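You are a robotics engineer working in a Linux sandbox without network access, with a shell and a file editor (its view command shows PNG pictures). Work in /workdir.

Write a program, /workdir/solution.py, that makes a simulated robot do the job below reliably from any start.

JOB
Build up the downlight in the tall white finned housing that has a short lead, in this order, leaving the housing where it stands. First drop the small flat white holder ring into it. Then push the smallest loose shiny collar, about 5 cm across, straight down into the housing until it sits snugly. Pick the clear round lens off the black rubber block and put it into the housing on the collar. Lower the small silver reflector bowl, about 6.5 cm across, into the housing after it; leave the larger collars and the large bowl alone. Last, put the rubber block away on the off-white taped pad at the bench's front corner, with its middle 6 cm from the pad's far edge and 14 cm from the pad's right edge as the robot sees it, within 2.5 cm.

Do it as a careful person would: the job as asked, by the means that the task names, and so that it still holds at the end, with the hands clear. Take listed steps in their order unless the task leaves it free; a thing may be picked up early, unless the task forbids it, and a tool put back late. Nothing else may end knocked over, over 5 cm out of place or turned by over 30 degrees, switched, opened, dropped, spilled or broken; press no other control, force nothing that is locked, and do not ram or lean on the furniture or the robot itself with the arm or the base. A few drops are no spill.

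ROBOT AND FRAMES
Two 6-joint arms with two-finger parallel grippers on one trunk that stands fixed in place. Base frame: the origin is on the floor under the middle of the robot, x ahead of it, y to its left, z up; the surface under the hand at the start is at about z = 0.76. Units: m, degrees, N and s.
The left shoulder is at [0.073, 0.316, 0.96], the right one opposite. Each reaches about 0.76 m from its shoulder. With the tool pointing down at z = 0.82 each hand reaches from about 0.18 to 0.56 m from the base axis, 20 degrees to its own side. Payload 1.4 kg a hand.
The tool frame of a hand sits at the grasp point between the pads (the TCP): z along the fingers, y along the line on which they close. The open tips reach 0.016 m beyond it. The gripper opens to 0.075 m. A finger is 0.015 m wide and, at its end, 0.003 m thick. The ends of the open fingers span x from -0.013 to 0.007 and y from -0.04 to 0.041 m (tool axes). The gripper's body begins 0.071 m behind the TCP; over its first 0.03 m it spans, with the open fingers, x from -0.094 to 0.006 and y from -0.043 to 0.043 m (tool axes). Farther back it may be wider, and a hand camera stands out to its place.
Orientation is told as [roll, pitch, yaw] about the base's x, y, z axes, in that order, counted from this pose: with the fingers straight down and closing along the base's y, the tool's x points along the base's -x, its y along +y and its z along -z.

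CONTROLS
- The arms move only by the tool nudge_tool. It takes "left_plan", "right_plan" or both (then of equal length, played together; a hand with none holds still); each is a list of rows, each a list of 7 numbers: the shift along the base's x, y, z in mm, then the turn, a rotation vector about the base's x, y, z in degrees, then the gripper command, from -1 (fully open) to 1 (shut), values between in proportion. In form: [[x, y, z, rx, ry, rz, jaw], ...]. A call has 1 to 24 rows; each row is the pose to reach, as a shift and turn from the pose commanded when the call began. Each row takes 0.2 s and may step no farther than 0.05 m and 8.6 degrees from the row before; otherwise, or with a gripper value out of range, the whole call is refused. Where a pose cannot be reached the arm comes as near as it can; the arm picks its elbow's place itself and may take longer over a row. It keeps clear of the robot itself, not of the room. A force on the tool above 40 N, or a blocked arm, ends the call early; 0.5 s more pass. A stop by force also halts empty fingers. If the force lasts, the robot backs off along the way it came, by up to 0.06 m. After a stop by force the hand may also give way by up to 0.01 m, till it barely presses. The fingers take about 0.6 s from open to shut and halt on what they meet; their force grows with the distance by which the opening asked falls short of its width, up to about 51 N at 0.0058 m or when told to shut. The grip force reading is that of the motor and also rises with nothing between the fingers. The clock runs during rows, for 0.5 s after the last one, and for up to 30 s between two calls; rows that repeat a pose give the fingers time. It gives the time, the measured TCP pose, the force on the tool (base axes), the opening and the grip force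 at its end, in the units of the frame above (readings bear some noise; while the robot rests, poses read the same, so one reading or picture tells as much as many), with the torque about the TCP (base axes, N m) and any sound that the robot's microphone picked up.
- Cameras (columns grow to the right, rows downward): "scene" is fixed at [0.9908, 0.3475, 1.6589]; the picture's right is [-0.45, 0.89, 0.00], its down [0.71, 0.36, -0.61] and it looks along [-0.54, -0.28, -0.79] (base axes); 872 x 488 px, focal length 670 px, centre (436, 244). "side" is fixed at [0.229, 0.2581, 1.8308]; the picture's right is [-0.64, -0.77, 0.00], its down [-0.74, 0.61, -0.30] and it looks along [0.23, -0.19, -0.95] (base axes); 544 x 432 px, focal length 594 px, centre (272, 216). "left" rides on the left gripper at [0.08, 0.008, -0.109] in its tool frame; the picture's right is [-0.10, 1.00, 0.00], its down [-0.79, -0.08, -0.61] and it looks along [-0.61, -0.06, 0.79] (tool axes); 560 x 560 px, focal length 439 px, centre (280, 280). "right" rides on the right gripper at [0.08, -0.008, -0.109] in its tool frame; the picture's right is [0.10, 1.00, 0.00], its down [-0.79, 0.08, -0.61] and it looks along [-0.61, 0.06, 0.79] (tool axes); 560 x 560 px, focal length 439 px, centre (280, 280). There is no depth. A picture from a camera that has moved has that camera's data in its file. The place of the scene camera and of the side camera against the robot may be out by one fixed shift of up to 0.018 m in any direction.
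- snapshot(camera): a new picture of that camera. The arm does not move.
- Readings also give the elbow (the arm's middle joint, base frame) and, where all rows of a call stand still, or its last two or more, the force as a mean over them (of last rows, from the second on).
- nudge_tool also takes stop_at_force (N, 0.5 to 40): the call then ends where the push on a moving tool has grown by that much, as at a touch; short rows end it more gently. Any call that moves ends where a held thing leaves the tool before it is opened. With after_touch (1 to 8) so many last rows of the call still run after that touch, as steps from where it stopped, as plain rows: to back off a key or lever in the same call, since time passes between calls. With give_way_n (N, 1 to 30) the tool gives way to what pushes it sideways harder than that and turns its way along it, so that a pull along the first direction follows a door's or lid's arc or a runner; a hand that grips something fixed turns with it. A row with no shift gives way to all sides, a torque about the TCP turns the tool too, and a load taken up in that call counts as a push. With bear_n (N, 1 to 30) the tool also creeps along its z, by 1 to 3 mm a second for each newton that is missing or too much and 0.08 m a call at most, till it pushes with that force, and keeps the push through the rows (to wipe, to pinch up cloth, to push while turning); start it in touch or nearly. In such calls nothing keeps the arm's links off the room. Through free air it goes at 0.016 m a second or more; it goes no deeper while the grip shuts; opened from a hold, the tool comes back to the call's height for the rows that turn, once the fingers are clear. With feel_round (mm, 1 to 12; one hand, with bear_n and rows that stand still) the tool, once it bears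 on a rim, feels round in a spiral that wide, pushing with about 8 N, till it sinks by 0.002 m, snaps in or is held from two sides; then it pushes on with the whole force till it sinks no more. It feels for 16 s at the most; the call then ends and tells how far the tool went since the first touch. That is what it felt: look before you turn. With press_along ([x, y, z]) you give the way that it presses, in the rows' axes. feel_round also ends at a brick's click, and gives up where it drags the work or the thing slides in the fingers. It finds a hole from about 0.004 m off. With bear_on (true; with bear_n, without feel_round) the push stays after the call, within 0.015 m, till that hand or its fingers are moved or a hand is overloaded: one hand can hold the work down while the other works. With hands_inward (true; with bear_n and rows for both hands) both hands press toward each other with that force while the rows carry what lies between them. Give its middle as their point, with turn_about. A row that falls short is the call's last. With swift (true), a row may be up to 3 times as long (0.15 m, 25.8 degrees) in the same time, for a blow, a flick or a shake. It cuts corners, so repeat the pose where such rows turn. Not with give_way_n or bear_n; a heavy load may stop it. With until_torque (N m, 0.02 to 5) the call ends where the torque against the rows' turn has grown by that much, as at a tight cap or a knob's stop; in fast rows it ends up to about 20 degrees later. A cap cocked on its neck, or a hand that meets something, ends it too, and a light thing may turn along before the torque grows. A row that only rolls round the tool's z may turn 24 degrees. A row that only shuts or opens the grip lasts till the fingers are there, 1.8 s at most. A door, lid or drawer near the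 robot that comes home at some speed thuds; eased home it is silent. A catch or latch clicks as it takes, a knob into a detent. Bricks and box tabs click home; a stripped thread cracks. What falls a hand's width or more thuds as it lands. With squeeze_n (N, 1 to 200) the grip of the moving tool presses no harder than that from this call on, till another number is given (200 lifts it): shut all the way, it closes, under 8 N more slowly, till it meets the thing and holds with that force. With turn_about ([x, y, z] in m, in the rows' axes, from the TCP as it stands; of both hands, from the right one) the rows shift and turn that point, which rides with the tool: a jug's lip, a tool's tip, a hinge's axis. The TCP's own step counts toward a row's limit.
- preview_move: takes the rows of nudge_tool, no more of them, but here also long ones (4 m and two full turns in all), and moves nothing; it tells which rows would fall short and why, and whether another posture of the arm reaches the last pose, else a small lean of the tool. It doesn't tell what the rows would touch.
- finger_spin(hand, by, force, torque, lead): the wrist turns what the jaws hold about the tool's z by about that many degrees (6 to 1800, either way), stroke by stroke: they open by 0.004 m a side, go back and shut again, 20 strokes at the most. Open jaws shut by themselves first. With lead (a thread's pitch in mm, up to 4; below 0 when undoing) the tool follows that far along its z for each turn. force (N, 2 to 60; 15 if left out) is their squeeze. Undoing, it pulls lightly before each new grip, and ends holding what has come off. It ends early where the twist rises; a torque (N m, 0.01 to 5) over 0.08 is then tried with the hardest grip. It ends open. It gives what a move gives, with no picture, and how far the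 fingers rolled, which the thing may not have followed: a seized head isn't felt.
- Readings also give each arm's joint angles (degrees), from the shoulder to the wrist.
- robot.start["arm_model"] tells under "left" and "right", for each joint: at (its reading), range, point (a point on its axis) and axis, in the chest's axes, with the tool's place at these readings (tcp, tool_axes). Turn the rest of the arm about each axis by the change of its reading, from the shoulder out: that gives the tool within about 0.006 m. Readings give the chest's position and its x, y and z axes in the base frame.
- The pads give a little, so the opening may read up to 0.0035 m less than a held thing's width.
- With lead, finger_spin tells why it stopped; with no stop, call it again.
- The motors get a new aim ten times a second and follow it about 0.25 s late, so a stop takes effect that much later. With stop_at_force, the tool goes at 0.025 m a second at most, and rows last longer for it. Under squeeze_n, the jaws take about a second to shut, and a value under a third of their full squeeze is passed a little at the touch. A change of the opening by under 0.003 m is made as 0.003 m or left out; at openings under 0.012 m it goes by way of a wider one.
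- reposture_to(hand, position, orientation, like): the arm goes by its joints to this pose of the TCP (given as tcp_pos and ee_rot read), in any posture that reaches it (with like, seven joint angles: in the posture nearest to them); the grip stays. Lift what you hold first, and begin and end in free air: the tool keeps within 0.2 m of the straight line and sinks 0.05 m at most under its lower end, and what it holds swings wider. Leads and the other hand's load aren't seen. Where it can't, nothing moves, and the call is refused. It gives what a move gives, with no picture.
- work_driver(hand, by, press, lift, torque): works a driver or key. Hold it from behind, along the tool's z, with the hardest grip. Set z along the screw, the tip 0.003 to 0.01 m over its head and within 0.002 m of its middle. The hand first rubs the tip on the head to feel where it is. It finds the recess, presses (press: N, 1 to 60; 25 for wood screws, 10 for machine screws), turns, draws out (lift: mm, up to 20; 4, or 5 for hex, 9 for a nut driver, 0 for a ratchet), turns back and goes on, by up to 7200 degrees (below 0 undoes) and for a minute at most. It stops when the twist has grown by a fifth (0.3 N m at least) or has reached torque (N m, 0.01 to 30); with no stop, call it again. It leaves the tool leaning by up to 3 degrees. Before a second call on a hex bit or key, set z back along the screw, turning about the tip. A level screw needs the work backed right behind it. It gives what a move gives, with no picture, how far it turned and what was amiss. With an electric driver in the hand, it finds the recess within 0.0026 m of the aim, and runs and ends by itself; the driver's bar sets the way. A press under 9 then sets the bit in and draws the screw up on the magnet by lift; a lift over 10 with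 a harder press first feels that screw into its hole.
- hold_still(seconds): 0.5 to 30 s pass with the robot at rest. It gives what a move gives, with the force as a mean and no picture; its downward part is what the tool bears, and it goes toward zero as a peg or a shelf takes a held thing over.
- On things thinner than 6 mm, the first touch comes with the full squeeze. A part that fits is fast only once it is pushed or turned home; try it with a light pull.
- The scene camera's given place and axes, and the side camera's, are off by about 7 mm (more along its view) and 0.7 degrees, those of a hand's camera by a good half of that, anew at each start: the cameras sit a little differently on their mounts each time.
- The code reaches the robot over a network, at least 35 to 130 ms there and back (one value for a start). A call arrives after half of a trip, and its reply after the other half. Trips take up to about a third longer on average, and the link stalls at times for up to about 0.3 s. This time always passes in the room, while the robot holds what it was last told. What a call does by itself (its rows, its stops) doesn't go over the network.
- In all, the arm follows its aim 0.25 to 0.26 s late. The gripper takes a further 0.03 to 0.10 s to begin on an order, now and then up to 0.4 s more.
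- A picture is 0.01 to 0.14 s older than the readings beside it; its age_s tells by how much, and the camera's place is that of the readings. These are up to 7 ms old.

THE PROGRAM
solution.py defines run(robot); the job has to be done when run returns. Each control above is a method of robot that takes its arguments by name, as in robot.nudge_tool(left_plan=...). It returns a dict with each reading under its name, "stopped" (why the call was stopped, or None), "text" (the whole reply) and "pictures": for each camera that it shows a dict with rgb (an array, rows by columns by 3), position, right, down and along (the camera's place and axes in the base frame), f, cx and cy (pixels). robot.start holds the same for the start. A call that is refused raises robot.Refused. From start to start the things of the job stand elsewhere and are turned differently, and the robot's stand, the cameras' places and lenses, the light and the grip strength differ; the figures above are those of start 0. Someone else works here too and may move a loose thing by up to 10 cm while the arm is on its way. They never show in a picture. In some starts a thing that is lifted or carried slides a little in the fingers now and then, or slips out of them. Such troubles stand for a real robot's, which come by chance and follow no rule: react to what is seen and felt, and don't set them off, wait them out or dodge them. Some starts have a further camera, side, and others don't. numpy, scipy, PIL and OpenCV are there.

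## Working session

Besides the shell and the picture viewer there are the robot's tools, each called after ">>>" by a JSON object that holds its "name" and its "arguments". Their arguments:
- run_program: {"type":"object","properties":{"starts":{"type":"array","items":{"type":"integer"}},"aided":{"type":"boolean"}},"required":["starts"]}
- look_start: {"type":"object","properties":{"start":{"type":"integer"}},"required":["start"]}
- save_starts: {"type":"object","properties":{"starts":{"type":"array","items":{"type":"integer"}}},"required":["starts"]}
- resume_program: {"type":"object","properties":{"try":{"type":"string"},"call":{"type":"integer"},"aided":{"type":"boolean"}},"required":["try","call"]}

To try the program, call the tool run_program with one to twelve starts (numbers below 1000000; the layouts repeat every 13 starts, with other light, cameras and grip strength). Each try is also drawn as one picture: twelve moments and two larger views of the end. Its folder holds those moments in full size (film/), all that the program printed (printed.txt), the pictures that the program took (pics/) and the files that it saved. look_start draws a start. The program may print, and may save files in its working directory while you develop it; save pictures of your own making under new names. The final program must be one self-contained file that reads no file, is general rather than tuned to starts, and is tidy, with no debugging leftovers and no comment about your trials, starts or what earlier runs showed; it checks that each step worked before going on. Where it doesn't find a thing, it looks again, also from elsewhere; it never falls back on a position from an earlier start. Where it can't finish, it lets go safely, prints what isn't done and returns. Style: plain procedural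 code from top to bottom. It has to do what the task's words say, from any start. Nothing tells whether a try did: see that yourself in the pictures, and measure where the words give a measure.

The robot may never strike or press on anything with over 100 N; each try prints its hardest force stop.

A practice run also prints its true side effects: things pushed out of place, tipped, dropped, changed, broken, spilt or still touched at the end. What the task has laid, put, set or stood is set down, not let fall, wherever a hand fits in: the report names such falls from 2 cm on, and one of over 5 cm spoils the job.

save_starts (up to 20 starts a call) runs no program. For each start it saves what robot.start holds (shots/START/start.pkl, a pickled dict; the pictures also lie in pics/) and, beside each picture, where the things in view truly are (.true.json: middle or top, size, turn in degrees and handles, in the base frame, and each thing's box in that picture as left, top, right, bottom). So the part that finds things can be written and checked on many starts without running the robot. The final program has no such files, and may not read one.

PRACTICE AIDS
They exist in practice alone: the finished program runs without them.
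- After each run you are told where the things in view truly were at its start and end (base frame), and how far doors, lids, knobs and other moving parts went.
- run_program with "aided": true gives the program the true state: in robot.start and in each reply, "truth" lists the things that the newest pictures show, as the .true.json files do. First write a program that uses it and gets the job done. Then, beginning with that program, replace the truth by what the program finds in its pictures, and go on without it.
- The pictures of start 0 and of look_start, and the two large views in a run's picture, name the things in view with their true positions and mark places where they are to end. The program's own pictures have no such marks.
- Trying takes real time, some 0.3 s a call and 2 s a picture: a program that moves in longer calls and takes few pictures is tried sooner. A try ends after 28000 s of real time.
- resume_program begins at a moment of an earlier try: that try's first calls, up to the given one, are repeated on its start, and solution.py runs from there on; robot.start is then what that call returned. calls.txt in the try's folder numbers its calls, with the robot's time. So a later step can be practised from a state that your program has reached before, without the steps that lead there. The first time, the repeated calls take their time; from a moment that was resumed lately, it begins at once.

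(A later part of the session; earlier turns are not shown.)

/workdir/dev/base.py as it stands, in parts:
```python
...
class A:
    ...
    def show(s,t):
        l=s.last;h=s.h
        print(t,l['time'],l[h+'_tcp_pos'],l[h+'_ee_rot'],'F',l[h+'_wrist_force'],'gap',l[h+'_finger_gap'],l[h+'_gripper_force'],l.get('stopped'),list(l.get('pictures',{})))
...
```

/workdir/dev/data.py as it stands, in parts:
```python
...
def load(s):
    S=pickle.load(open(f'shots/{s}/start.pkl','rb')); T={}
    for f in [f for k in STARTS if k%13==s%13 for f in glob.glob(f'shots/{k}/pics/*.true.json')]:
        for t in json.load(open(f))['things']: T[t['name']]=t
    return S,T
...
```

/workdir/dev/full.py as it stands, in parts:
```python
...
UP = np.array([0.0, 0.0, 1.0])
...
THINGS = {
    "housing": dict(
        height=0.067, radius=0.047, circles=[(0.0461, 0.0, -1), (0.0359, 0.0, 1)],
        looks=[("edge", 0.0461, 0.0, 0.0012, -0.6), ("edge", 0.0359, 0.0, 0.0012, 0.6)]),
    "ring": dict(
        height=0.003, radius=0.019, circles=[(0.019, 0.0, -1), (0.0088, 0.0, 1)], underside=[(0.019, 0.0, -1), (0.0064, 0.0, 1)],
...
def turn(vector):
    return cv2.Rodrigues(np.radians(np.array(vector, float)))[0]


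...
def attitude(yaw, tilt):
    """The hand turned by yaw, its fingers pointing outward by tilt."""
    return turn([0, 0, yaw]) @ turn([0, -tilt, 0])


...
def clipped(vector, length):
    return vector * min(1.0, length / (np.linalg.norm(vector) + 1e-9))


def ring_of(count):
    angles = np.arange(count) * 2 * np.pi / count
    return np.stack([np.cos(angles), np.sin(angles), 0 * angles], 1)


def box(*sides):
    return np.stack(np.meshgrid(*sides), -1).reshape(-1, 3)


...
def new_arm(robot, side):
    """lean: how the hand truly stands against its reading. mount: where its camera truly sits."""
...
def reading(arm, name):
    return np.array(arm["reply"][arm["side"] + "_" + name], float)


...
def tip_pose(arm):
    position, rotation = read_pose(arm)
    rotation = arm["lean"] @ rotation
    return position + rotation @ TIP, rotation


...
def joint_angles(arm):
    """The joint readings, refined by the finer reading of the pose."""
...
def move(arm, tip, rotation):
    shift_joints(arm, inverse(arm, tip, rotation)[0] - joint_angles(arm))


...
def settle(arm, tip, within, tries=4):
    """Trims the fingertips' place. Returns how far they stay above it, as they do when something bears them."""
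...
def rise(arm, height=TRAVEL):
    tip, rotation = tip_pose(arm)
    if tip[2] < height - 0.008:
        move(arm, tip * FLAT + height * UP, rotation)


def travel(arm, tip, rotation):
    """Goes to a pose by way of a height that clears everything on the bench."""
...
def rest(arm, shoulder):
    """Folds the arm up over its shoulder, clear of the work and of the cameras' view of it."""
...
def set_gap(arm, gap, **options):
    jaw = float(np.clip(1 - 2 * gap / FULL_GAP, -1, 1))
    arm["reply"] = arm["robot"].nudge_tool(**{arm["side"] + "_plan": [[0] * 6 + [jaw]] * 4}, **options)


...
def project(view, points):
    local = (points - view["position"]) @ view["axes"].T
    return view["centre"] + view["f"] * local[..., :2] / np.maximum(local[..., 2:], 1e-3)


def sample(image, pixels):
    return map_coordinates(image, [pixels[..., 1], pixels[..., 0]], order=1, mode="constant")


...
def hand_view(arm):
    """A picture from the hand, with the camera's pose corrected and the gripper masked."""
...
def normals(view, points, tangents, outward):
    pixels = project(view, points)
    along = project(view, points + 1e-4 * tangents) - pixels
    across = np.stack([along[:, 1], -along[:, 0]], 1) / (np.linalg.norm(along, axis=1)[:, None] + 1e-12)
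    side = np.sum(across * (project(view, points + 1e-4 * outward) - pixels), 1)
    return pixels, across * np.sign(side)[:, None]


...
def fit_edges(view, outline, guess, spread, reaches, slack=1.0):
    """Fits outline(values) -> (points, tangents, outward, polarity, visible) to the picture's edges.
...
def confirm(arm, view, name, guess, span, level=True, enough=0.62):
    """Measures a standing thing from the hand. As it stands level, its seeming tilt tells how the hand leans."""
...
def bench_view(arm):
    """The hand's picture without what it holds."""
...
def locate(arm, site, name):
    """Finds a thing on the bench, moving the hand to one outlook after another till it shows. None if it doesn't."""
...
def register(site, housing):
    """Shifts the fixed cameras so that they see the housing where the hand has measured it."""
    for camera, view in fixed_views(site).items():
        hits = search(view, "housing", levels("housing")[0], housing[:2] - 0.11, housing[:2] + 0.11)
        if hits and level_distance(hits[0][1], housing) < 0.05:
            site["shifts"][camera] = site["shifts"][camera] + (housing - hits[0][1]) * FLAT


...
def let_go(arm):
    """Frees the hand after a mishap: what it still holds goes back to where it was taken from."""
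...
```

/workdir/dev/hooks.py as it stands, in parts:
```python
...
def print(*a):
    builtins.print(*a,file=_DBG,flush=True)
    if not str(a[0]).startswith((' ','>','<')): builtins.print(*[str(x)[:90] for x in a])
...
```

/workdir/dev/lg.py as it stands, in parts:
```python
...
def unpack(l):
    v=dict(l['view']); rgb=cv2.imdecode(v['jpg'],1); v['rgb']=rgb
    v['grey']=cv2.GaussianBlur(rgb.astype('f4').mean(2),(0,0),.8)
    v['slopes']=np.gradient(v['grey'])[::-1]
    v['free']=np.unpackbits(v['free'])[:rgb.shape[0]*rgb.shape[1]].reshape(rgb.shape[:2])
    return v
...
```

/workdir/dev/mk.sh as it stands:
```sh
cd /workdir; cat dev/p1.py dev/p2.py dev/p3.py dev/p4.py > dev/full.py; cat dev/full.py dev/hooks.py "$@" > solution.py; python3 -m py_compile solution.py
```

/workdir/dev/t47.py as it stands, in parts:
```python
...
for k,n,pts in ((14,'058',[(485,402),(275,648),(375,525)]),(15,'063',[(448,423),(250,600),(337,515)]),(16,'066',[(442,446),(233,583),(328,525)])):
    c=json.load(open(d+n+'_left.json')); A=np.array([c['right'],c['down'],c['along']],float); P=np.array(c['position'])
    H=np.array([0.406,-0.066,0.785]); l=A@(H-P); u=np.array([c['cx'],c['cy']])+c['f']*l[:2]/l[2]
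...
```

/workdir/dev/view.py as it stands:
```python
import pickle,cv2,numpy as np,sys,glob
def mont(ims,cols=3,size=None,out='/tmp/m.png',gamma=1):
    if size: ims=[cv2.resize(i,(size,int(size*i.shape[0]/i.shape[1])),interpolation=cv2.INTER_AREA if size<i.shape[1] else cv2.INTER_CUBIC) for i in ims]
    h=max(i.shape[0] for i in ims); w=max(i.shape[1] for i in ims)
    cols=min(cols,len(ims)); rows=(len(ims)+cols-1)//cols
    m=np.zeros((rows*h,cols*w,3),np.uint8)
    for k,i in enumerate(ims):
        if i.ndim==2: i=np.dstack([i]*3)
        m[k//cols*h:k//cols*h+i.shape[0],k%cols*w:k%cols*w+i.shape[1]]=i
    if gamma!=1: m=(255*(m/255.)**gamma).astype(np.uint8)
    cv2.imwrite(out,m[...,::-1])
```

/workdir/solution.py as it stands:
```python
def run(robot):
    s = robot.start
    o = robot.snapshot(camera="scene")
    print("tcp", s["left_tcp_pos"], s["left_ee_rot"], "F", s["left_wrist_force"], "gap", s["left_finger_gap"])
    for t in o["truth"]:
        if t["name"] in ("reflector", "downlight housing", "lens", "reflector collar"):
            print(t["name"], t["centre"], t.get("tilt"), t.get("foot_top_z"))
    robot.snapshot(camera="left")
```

```bash
cd /workdir; cat > dev/x47.py <<'E'

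def _run(robot):
    left, right = new_arm(robot, "left"), new_arm(robot, "right"); arm=left; P=builtins.print
    left["inward"], right["inward"] = -1, 1
    site = dict(robot=robot, left=left, right=right, places={}, aside=np.zeros(3),loose=["housing", "ring", "reflector", "lens", "collar"],
                hands={name: ["left"] for name in THINGS},shifts={camera: np.zeros(3) for camera in ("scene", "side") if camera in robot.start["pictures"]})
    if tip_pose(right)[0][1] > -0.25: rest(right, joint_angles(right)[0])
    register(site,locate(left, site, "housing")['top'])
    top=locate(arm,site,'collar')['top']; _R['part']='collar'
    C=lambda:np.array(_R['T']['reflector collar']['centre'])*1e3
    TI=lambda:(_R['T']['reflector collar']['tilt'],_R['T']['reflector collar']['yaw'])
    for depth,ahead,entry,ask in CASES:
        try:
            rot=attitude(_R['T']['reflector collar']['yaw']+93,28); out=np.cross(rot[:,1],UP)
            set_gap(arm,.06); travel(arm,top+.03*UP,rot)
            for h in (.011,None):
                f=confirm(arm,bench_view(arm),'collar',top,.025)
                if not f: f=locate(arm,site,'collar')
                top=f['top']
                if h: set_gap(arm,entry); move(arm,top+h*UP-.001*out,rot); settle(arm,top+h*UP-.001*out,.002)
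            cs=C()
            tip=top+ahead*out-depth*UP; move(arm,tip,rot); settle(arm,tip,.001)
            t0=tip_pose(arm)[0]; c0=C(); hand_view(arm)
            set_gap(arm,ask,squeeze_n=200); g=reading(arm,'finger_gap'); t1=tip_pose(arm)[0]; c1=C()
            move(arm,t1+.02*UP,rot); hand_view(arm); c2=C(); g2=reading(arm,'finger_gap')
            P('d%.1f a%.1f s%.1f'%((top-t0)[2]*1e3,(t0-top)@out*1e3,(t0-top)@rot[:,1]*1e3),'gap %.1f %.1f F%.0f'%(g*1e3,g2*1e3,reading(arm,'gripper_force')),'up %.1f'%((t1-t0)[2]*1e3),'enter',(c0-cs).round(),'shift',(c1-c0).round(),'lift',(c2-c1).round(),TI())
            move(arm,t1+.002*UP,rot); set_gap(arm,entry); rise(arm,top[2]+.03)
        except RuntimeError as t: P(t); let_go(arm)
CASES=[(.006,.001,.028,.046),(.004,.001,.028,.046),(.008,.001,.029,.046),(.006,.003,.028,.046)]
E
sh dev/mk.sh dev/x47.py
```

```text
(no output)
```

>>> {"name": "run_program", "arguments": {"starts": [176], "aided": true}}

```text
start 176: the program ran to its end; ended at 88 s after 80 calls; force stops 0; side effects: none; picture: runs/094_start176/film.png
truly, at the start (base frame, m): holder ring middle [0.6, 0.202, 0.762], turned -92.0 degrees; downlight housing middle [0.597, 0.033, 0.794], turned 115.0 degrees; reflector collar middle [0.41, -0.01, 0.774], turned -90.0 degrees; first housing mouth top [0.597, 0.033, 0.775], turned 123.0 degrees; lens middle [0.39, 0.09, 0.785], turned -90.0 degrees; reflector middle [0.43, 0.19, 0.776], turned -90.0 degrees; rubber block middle [0.39, 0.09, 0.772], turned -90.0 degrees; taped work pad top [0.384, -0.232, 0.762], turned -90.0 degrees; right torque collar middle [0.375, -0.355, 0.971], turned to 60.0 degrees (shut 0.0, open 200.0); electric screwdriver middle [0.376, -0.355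, 1.085], turned -60.0 degrees; right driver bit middle [0.375, -0.355, 0.917], turned to -0.0 degrees (shut 0.0, open 360.0); right start lever middle [0.388, -0.376, 1.057], turned to -0.0 degrees (shut 0.0, open 4.0); tissue paper middle [0.314, -0.265, 0.762], its own corners [[0.274, -0.246, 0.762], [0.295, -0.305, 0.762], [0.353, -0.283, 0.762], [0.332, -0.225, 0.762]], 100% lying open; tissue paper middle [0.36, 0.306, 0.762], its own corners [[0.351, 0.303, 0.764], [0.356, 0.297, 0.76], [0.369, 0.309, 0.76], [0.363, 0.315, 0.76]], 100% lying open; large reflector collar middle [0.418, 0.652, 0.78], turned -22.0 degrees; small downlight housing middle [0.541, -0.219, 0.783], turned -90.0 degrees
truly, at the end (base frame, m): holder ring middle [0.6, 0.202, 0.762], turned -92.0 degrees; downlight housing middle [0.597, 0.033, 0.794], turned 115.0 degrees; reflector collar middle [0.414, -0.009, 0.774], turned -89.0 degrees; first housing mouth top [0.597, 0.033, 0.775], turned 123.0 degrees; lens middle [0.39, 0.09, 0.785], turned -90.0 degrees; reflector middle [0.43, 0.19, 0.776], turned -90.0 degrees; rubber block middle [0.39, 0.09, 0.772], turned -90.0 degrees; taped work pad top [0.384, -0.232, 0.762], turned -90.0 degrees; screw middle [0.578, -0.119, 0.762], turned 98.0 degrees; screw middle [0.575, -0.122, 0.763], turned -81.0 degrees; screw middle [0.582, -0.122, 0.762], turned 97.0 degrees; screw middle [0.59, -0.115, 0.762], turned 105.0 degrees; screw middle [0.587, -0.12, 0.764], turned -65.0 degrees; screw middle [0.578, -0.137, 0.762], turned -64.0 degrees; screw middle [0.586, -0.135, 0.763], turned 111.0 degrees; screw middle [0.598, -0.117, 0.762], turned 100.0 degrees
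truly, parts that move: right torque collar turns from 0 (shut) to 200 (open) degrees: 60 at the start, 60 to 60 on the way, 60 at the end; right driver bit turns from 0 (shut) to 360 (open) degrees: -0 at the start, -0 to -0 on the way, -0 at the end; right start lever turns from 0 (shut) to 4 (open) degrees: -0 at the start, -0 to -0 on the way, -0 at the end
d6.3 a1.1 s-0.4 gap 33.7 33.7 F0 up -0.9 enter [0. 0. 0.] shift [0. 0. 0.] lift [-2.  3. 16.] (1, -89.0)
d4.5 a0.7 s0.7 gap 34.3 34.3 F0 up -0.9 enter [0. 0. 0.] shift [0. 0. 1.] lift [-3.  3. 14.] (2, -89.0)
d7.0 a1.1 s-0.7 gap 33.0 33.0 F0 up -0.9 enter [1. 1. 0.] shift [0. 0. 0.] lift [-2.  2. 17.] (2, -89.0)
d6.5 a3.0 s0.9 gap 33.3 33.3 F0 up -1.4 enter [0. 0. 0.] shift [0. 0. 0.] lift [-2.  2. 17.] (1, -89.0)
calls 80 pics 25 real 112 s cpu 6
```

```bash
cd /workdir; ls runs/094_start176/pics/*_left.png | xargs -n1 basename | tr '\n' ' '; python3 - <<'E'
import cv2,numpy as np,glob
f=sorted(glob.glob('/workdir/runs/094_start176/pics/*_left.png'))[2:6]
ims=[cv2.resize(cv2.imread(x)[100:400,130:430],(700,700),interpolation=cv2.INTER_CUBIC) for x in f]
cv2.imwrite('/tmp/m.png',np.vstack([np.hstack(ims[:2]),np.hstack(ims[2:])]))
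E
grep "confirm collar" runs/094_start176/dbg.txt | cut -c1-150
```

```text
000_left.png 010_left.png 011_left.png 017_left.png 022_left.png 025_left.png 029_left.png 033_left.png 042_left.png 046_left.png 048_left.png 052_left.png 061_left.png 065_left.png 067_left.png 071_left.png 080_left.png 084_left.png 086_left.png 090_left.png    [1] confirm collar [407.4 -21.8 791.8] d [-0.6  1.2  3.8] tilt [-0.8  0.9]  q 0.88 err [ -2.6 -11.8   3.8]
   [2] confirm collar [405.  -18.9 793.6] d [-4.8  0.7  1.6] tilt [-0.5  1. ]  q 0.86 err [-5.  -8.9  5.6]
   [3] confirm collar [406.9 -17.8 793.4] d [ 1.1  0.7 -0.1] tilt [-0.   0.1]  q 0.87 err [-3.1 -7.8  5.4]
   [4] confirm collar [407.4 -18.3 793.5] d [ 0.4 -0.5  0.1] tilt [0.  0.1]  q 0.87 err [-4.6 -9.3  5.5]
   [5] confirm collar [407.1 -18.7 793.4] d [-0.4 -0.4 -0.1] tilt [0.1 0.1]  q 0.89 err [-4.9 -9.7  5.4]
   [6] confirm collar [407.5 -16.7 793.6] d [0.4 2.  0.1] tilt [-0.1 -0.1]  q 0.87 err [-3.5 -8.7  5.6]
   [7] confirm collar [408.6 -15.  793.1] d [ 1.2  1.6 -0.4] tilt [-0.1  0.1]  q 0.89 err [-2.4 -7.   5.1]
   [8] confirm collar [408.6 -16.6 793.7] d [ 0.  -1.6  0.6] tilt [ 0.  -0.1]  q 0.90 err [-4.4 -9.6  5.7]
   [9] confirm collar [408.4 -16.9 793.6] d [-0.1 -0.3 -0.1] tilt [0.1 0.1]  q 0.89 err [-4.6 -9.9  5.6]
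```

View /tmp/m.png

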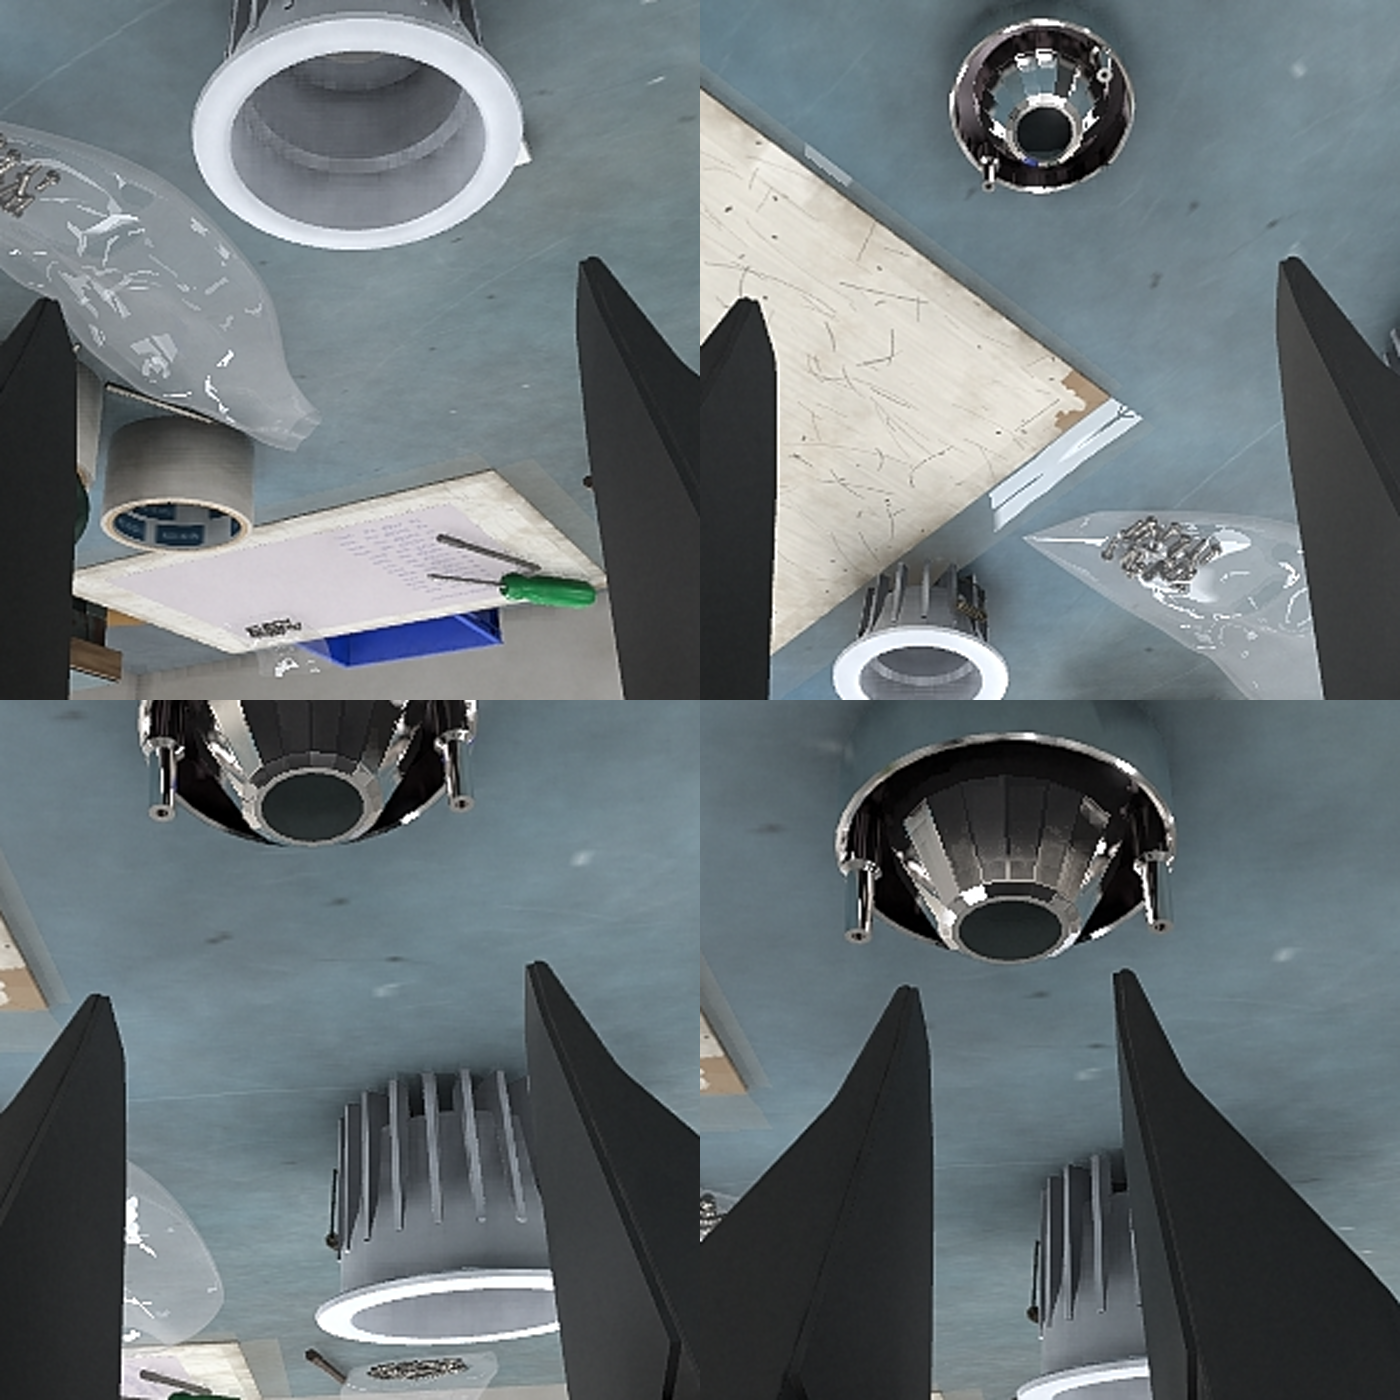

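```bash
cd /workdir; python3 - <<'E'
import cv2,numpy as np,glob
f=['/workdir/runs/094_start176/pics/%s_left.png'%n for n in ('029','033','067','071')]
ims=[cv2.resize(cv2.imread(x)[120:360,160:400],(600,600),interpolation=cv2.INTER_CUBIC) for x in f]
cv2.imwrite('/tmp/m.png',np.vstack([np.hstack(ims[:2]),np.hstack(ims[2:])]))
E
```

```text
(no output)
```

View /tmp/m.png

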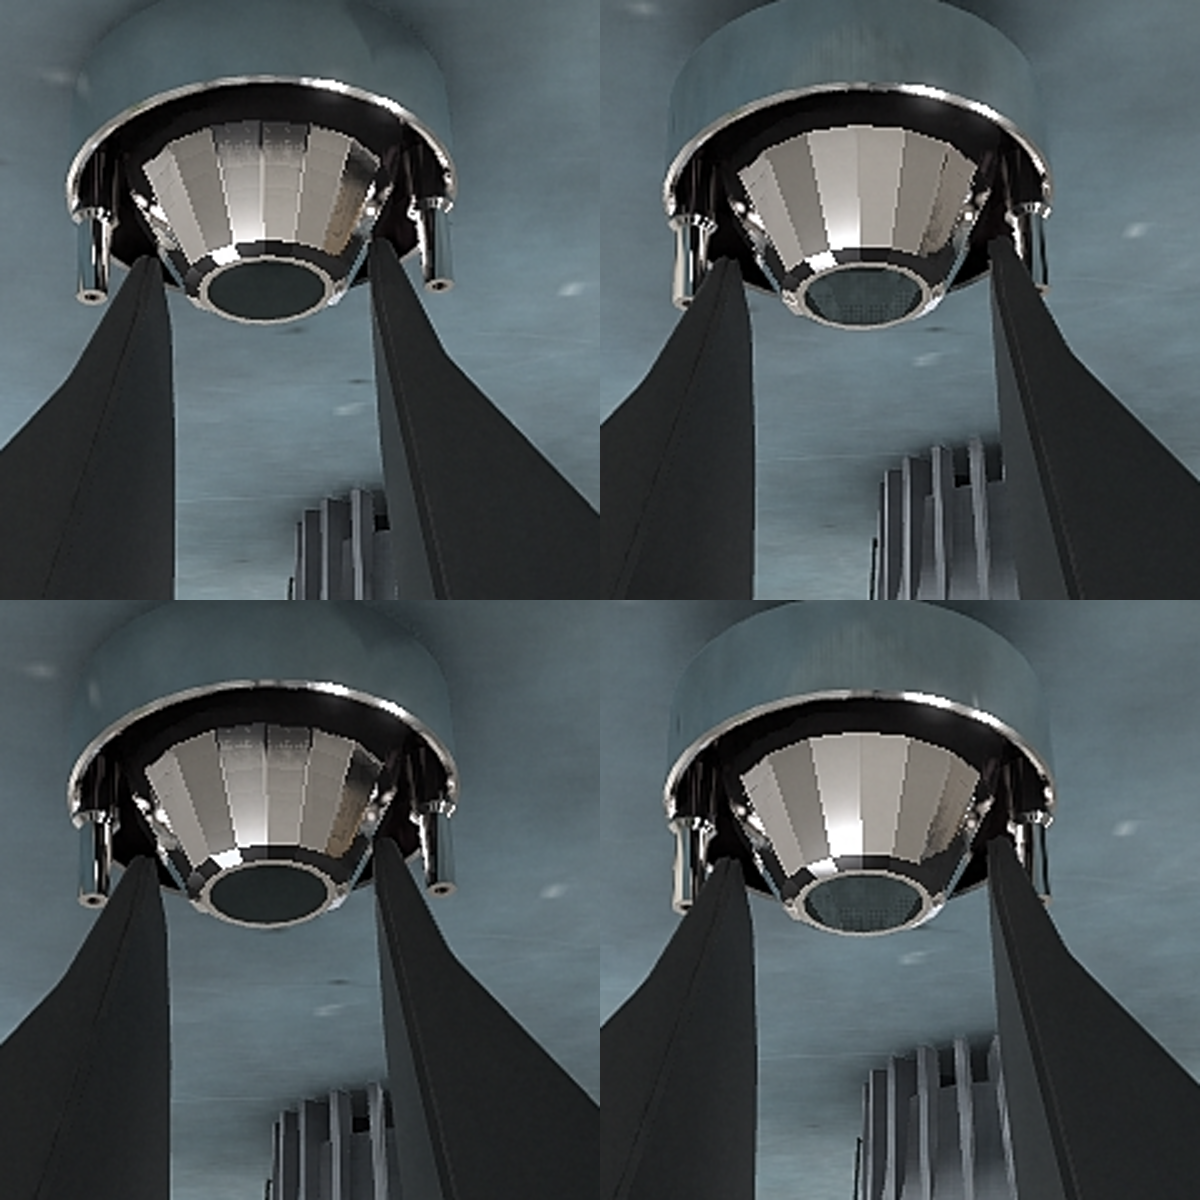

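```bash
cd /workdir; cat dev/lg.py | head -40; cat > dev/t49.py <<'E'
import sys; sys.path.insert(0,'/workdir/dev')
import pickle,glob,numpy as np,cv2
out=[]
for f in sorted(glob.glob('/workdir/runs/0[4-9]*_start*/log.pkl')):
    try: L=pickle.load(open(f,'rb'))
    except Exception: continue
    n=0
    for k,e in enumerate(L):
        if e['tag']=='confirm collar' and e['truth'] and e['found']['quality']>.62 and 'reflector collar' in e['truth']:
            t=e['truth']['reflector collar']
            if np.hypot(*(np.array(t['centre'])-e['found']['top'])[:2])>.03 or t.get('tilt',0)>8: continue
            n+=1
            if n>6 and k%5: continue
            out.append(dict(run=f.split('/')[-2],k=k,view=e['view'],found=e['found'],yaw=t['yaw']))
print(len(out)); pickle.dump(out,open('/tmp/posts.pkl','wb'))
E
python3 dev/t49.py; ls -la /tmp/posts.pkl; nproc
```

```text
import sys; sys.path.insert(0,'/workdir/dev')
from view import *
import full
from full import *
np.set_printoptions(precision=2,suppress=True,linewidth=200)
_C={}
def logs(run):
    if run not in _C: _C[run]=pickle.load(open(glob.glob('/workdir/runs/%03d_start%s'%(int(str(run).split('.')[0]),(str(run)+'.*').split('.')[1]))[0]+'/log.pkl','rb'))
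    return _C[run]
def unpack(l):
    v=dict(l['view']); rgb=cv2.imdecode(v['jpg'],1); v['rgb']=rgb
    v['grey']=cv2.GaussianBlur(rgb.astype('f4').mean(2),(0,0),.8)
    v['slopes']=np.gradient(v['grey'])[::-1]
    v['free']=np.unpackbits(v['free'])[:rgb.shape[0]*rgb.shape[1]].reshape(rgb.shape[:2])
    return v
def draw(l,half=110,K=1.8,found=None,dots=True,gamma=.8,mask=False,v=None):
    v=v or unpack(l); f=found or l['found']; name=l['name']
    im=(255*(v['rgb']/255.)**gamma).astype('u1')
    if mask: im[v['free']==0,2]=160
    c=project(v,f['top']); 
    if half is None: c=np.array(im.shape[1::-1])/2; half=max(im.shape)/2
    M=np.array([[K,0,K*(half-c[0])],[0,K,K*(half-c[1])]]); n=int(2*half*K)
    im=cv2.warpAffine(im,M,(n,n),flags=cv2.INTER_CUBIC)
    if dots:
        o=outlines_of(v,name)[0](np.r_[f['top'],f['tilt'][:2],f['yaw']])
        for u in project(v,o[0][o[4]][::2])@M[:,:2].T+M[:,2]: cv2.circle(im,(int(round(u[0])),int(round(u[1]))),1,(255,0,0),-1)
    cv2.putText(im,'%s q%.2f'%(l.get('lab',l['tag']),f['quality']),(4,14),0,.45,(255,255,0),1)
    return im
if __name__=='__main__':
    kw=eval(sys.argv[2]) if len(sys.argv)>2 else {}
    cols=kw.pop('cols',3); ims=[]
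    for part in sys.argv[1].split():
        r,idx=part.split(':'); L=logs(r)
        for i in eval('['+idx+']'):
            L[i]['lab']=f"{r}:{i} "+L[i]['tag'][-22:]; ims.append(draw(L[i],**kw))
    mont(ims,cols=cols)
269
-rw-r--r-- 1 agent agent 125018937 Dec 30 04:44 /tmp/posts.pkl
2
```

```bash
cd /workdir; cat > dev/t50.py <<'E'
import sys; sys.path.insert(0,'/workdir/dev')
from lg import *
D=pickle.load(open('/tmp/posts.pkl','rb'))
print(len(set(d['run'] for d in D)), sorted(set(d['run'][:3] for d in D)))
ims=[]
for d in D[::7][:36]:
    v=unpack(d); top=d['found']['top']; c=project(v,top-.01*UP); dist=np.linalg.norm(top-v['position']); half=.036*v['f']/dist; K=130/half
    im=cv2.warpAffine(v['rgb'],np.array([[K,0,K*(half-c[0])],[0,K,K*(half-c[1])]]),(260,260),flags=cv2.INTER_CUBIC)
    cv2.putText(im,'%s %.2f y%d'%(d['run'][:3],dist,d['yaw']),(4,14),0,.45,(255,255,0),1); ims.append(im[...,::-1])
cv2.imwrite('/tmp/m.png',np.vstack([np.hstack(ims[k:k+6]) for k in range(0,36,6)]))
E
python3 dev/t50.py
```

```text
86 ['043', '046', '050', '051', '053', '059', '063', '067', '068', '070', '080', '084', '090', '094']
```

View /tmp/m.png

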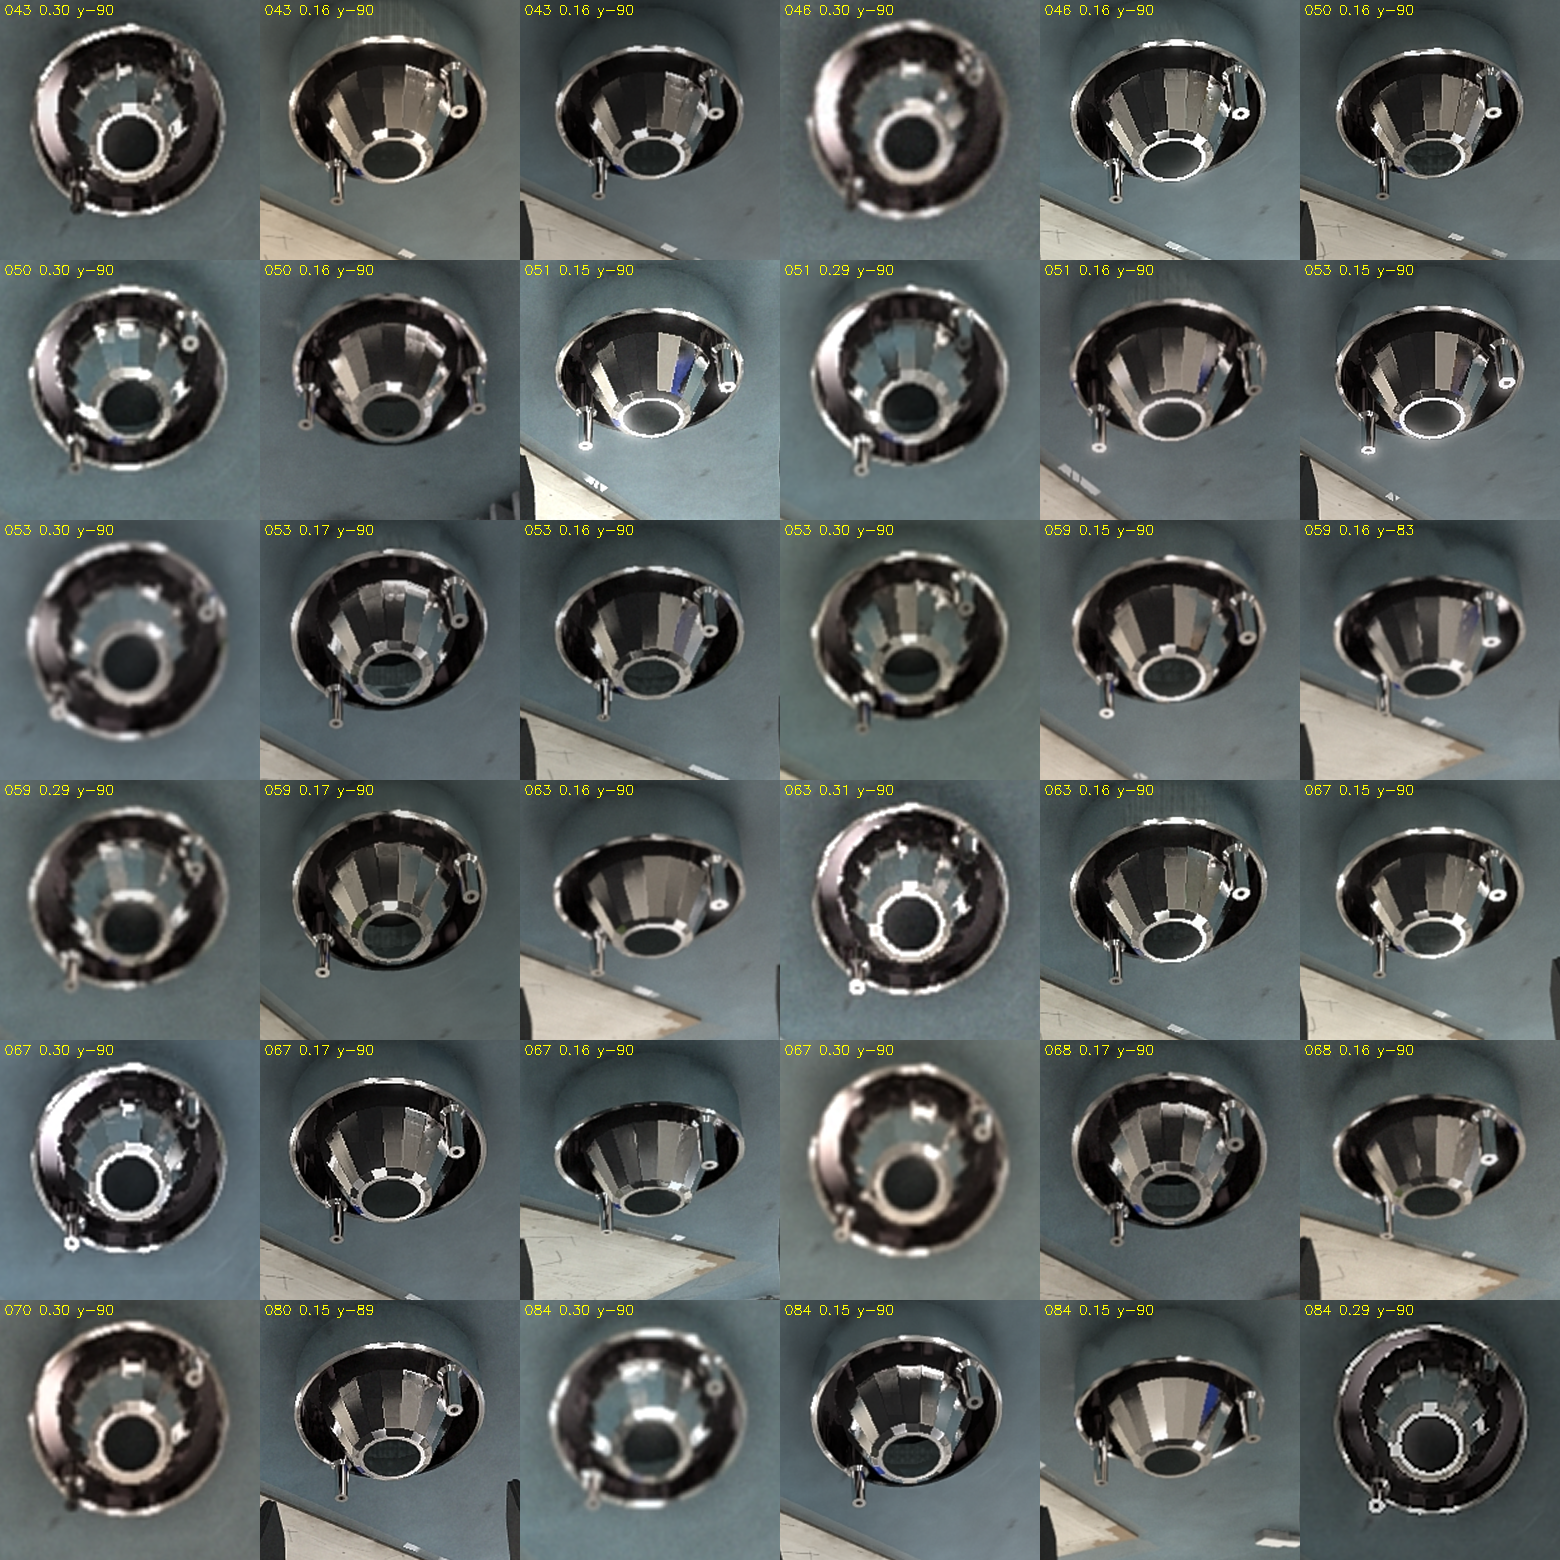

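```bash
cd /workdir; cat > dev/t51.py <<'E'
import sys; sys.path.insert(0,'/workdir/dev')
from lg import *
import time
D=pickle.load(open('/tmp/posts.pkl','rb'))
def posts_outline(view,R=.0232,r=.00175,n=12,drops=np.arange(.0015,.0091,.001)):
    spokes=ring_of(n)
    def outline(values):
        rows=[]
        for side in (-1,1):
            top=values[:3]+turn([values[3],values[4],0])@turn([0,0,values[5]])@[0,side*R,0]
            across=np.cross(UP,top-view['position']); across/=np.linalg.norm(across)
            rows+=[(top+r*s,np.cross(UP,s),s,-1) for s in spokes]
            rows+=[(top+r*s-d*UP,UP,s,0) for s in (across,-across) for d in drops]
        return *(np.array(c) for c in zip(*rows)),np.ones(len(rows),bool)
    return outline
def scores(v,f,yaws,**k):
    o=posts_outline(v,**k); S=[]
    for y in yaws:
        p,t,out,pol,vis=o(np.r_[f['top'],f['tilt'][:2],y]); px,ac=normals(v,p,t,out)
        best=0
        for dx in (-1,0,1):
            pass
        # each post may be off by a pixel
        tot=0
        for half in (slice(0,len(p)//2),slice(len(p)//2,None)):
            sh=box([-1,0,1],[-1,0,1],[0])[:,None,:2]*SH
            gx,gy=(sample(s,px[half]+sh) for s in v['slopes'])
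            along=gx*ac[half,0]+gy*ac[half,1]; steep=np.hypot(gx,gy)
            along=np.where(pol[half]==0,np.abs(along),-along)
            val=np.clip(along/np.maximum(steep,C),0,1)**PW
            tot+=val.mean(1).max()/2
        S.append(tot)
    return np.array(S)
yaws=np.arange(-90,90,2.)
near=[d for d in D if np.linalg.norm(d['found']['top']-d['view']['position'])<.2]
far=[d for d in D if np.linalg.norm(d['found']['top']-d['view']['position'])>=.2]
for nm,S in (('near',near),('far',far)):
  V=[unpack(d) for d in S]
  for SH,C,PW,k in eval(sys.argv[1]):
    R=[]; t=time.time()
    for d,v in zip(S,V):
        s=scores(v,d['found'],yaws,**k); y=yaws[s.argmax()]; e=(y-d['yaw']-93+90)%180-90
        ok=np.abs((yaws-d['yaw']-93+90)%180-90)<12
        R.append((e,s[ok].max(),s[np.abs((yaws-yaws[ok][s[ok].argmax()]+90)%180-90)>12].max()))
    R=np.array(R); g=np.abs(R[:,0])<12
    print(nm,SH,C,PW,k,'n',len(R),'bad',(~g).sum(),'err %.1f sd %.1f'%(R[g,0].mean(),R[g,0].std()),'true',np.percentile(R[:,1],[0,5,50]),'false',np.percentile(R[:,2],[50,95,100]),'margin',np.percentile(R[:,1]-R[:,2],[0,5,50]),'%.2fs'%((time.time()-t)/len(S)))
E
python3 dev/t51.py "[(1,3,4,{}),(1,3,8,{}),(1,5,4,{})]"
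```

```text
near 1 3 4 {} n 182 bad 0 err -3.1 sd 2.3 true [0.6  0.68 0.8 ] false [0.34 0.41 0.46] margin [0.22 0.34 0.46] 0.07s
near 1 3 8 {} n 182 bad 0 err -3.2 sd 2.3 true [0.55 0.61 0.73] false [0.29 0.36 0.4 ] margin [0.22 0.32 0.44] 0.07s
near 1 5 4 {} n 182 bad 0 err -3.2 sd 2.5 true [0.51 0.63 0.77] false [0.31 0.39 0.45] margin [0.21 0.32 0.46] 0.07s
far 1 3 4 {} n 87 bad 36 err -3.0 sd 2.9 true [0.45 0.46 0.59] false [0.55 0.62 0.69] margin [-0.21 -0.11  0.03] 0.07s
far 1 3 8 {} n 87 bad 29 err -3.0 sd 2.9 true [0.37 0.38 0.49] false [0.45 0.52 0.61] margin [-0.21 -0.1   0.03] 0.07s
far 1 5 4 {} n 87 bad 23 err -3.3 sd 2.9 true [0.43 0.45 0.58] false [0.53 0.59 0.68] margin [-0.22 -0.11  0.05] 0.07s
```

```bash
cd /workdir; cat > dev/t52.py <<'E'
import sys; sys.path.insert(0,'/workdir/dev')
from lg import *
import time
D=pickle.load(open('/tmp/posts.pkl','rb'))
POSTS_APART, POST_RADIUS=.0464,.00175
def posts_yaw(view, collar):
    """The yaw at which the fingers close along the line of the collar's two posts. None if the posts don't show."""
    spokes, drops, scores = ring_of(12), np.outer(np.arange(0.0015, 0.009, 0.001), UP), []
    nudges = box([-1, 0, 1], [-1, 0, 1], [0])[:, None, :2]
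    for yaw in range(0, 360, 2):
        top = collar + turn([0, 0, yaw]) @ [0, POSTS_APART / 2, 0]
        flank = clipped(np.cross(UP, top - view["position"]) * 1e3, 1.0)
        outward = np.vstack([spokes, [flank] * len(drops), [-flank] * len(drops)])
        points = top + POST_RADIUS * outward - np.vstack([0 * spokes, drops, drops])
        pixels, across = normals(view, points, np.vstack([np.cross(UP, spokes), drops, drops]) , outward)
        x, y = (sample(slope, pixels + nudges) for slope in view["slopes"])
        facing = (x * across[:, 0] + y * across[:, 1]) / np.maximum(np.hypot(x, y), 3)
        facing[:, :len(spokes)] = np.minimum(facing[:, :len(spokes)], 0)
        scores.append((facing ** 4).mean(1).max())
    scores = np.reshape(scores, (2, -1)).mean(0)
    return scores
def posts_outline(view):
    spokes=ring_of(12); drops=np.arange(.0015,.009,.001)
    def outline(values):
        rows=[]
        for side in (-1,1):
            top=values[:3]+turn([0,0,values[5]])@[0,side*POSTS_APART/2,0]
            flank=np.cross(UP,top-view['position']); flank/=np.linalg.norm(flank)
            rows+=[(top+POST_RADIUS*s,np.cross(UP,s),s,-1,True) for s in spokes]
            rows+=[(top+POST_RADIUS*s-d*UP,UP,s,0,True) for s in (flank,-flank) for d in drops]
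        return [np.array(c) for c in zip(*rows)]
    return outline
near=[d for d in D if np.linalg.norm(d['found']['top']-d['view']['position'])<.2]
V=[unpack(d) for d in near]
def rep(nm,fn):
    R=[]; t=time.time()
    for d,v in zip(near,V):
        f=d['found']; yaws,s=fn(v,f); y=yaws[s.argmax()]; e=(y-d['yaw'])%180-90
        ok=np.abs((yaws-d['yaw'])%180-90)<14
        R.append((e,s[ok].max(),s[~ok].max()))
    R=np.array(R); g=np.abs(R[:,0])<12
    print(nm,'n',len(R),'bad',(~g).sum(),'err %.1f sd %.1f'%(R[g,0].mean(),R[g,0].std()),'true',np.percentile(R[:,1],[0,5,50]),'false',np.percentile(R[:,2],[50,95,100]),'margin',np.percentile(R[:,1]-R[:,2],[0,5,50]),'%.2fs'%((time.time()-t)/len(R)))
rep('direct',lambda v,f:(np.arange(0,180,2.),posts_yaw(v,f['top'])))
def viafit(v,f,reach,slack):
    o=posts_outline(v); F=[fit_edges(v,o,np.r_[f['top'],0,0,y],np.diag([.0004,.0004,.0004,0,0,2])[[0,1,2,5]],reach,slack) for y in range(-90,90,4)]
    return np.array([x[0][5] for x in F]),np.array([x[1] for x in F])
rep('fit',lambda v,f:viafit(v,f,(2,1.5),.8))
E
python3 dev/t52.py
```

```text
direct n 182 bad 0 err -0.0 sd 2.3 true [0.61 0.67 0.79] false [0.35 0.42 0.45] margin [0.2  0.3  0.44] 0.03s
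fit n 182 bad 0 err -0.7 sd 2.3 true [0.27 0.41 0.57] false [0.18 0.25 0.3 ] margin [0.09 0.21 0.38] 0.28s
```

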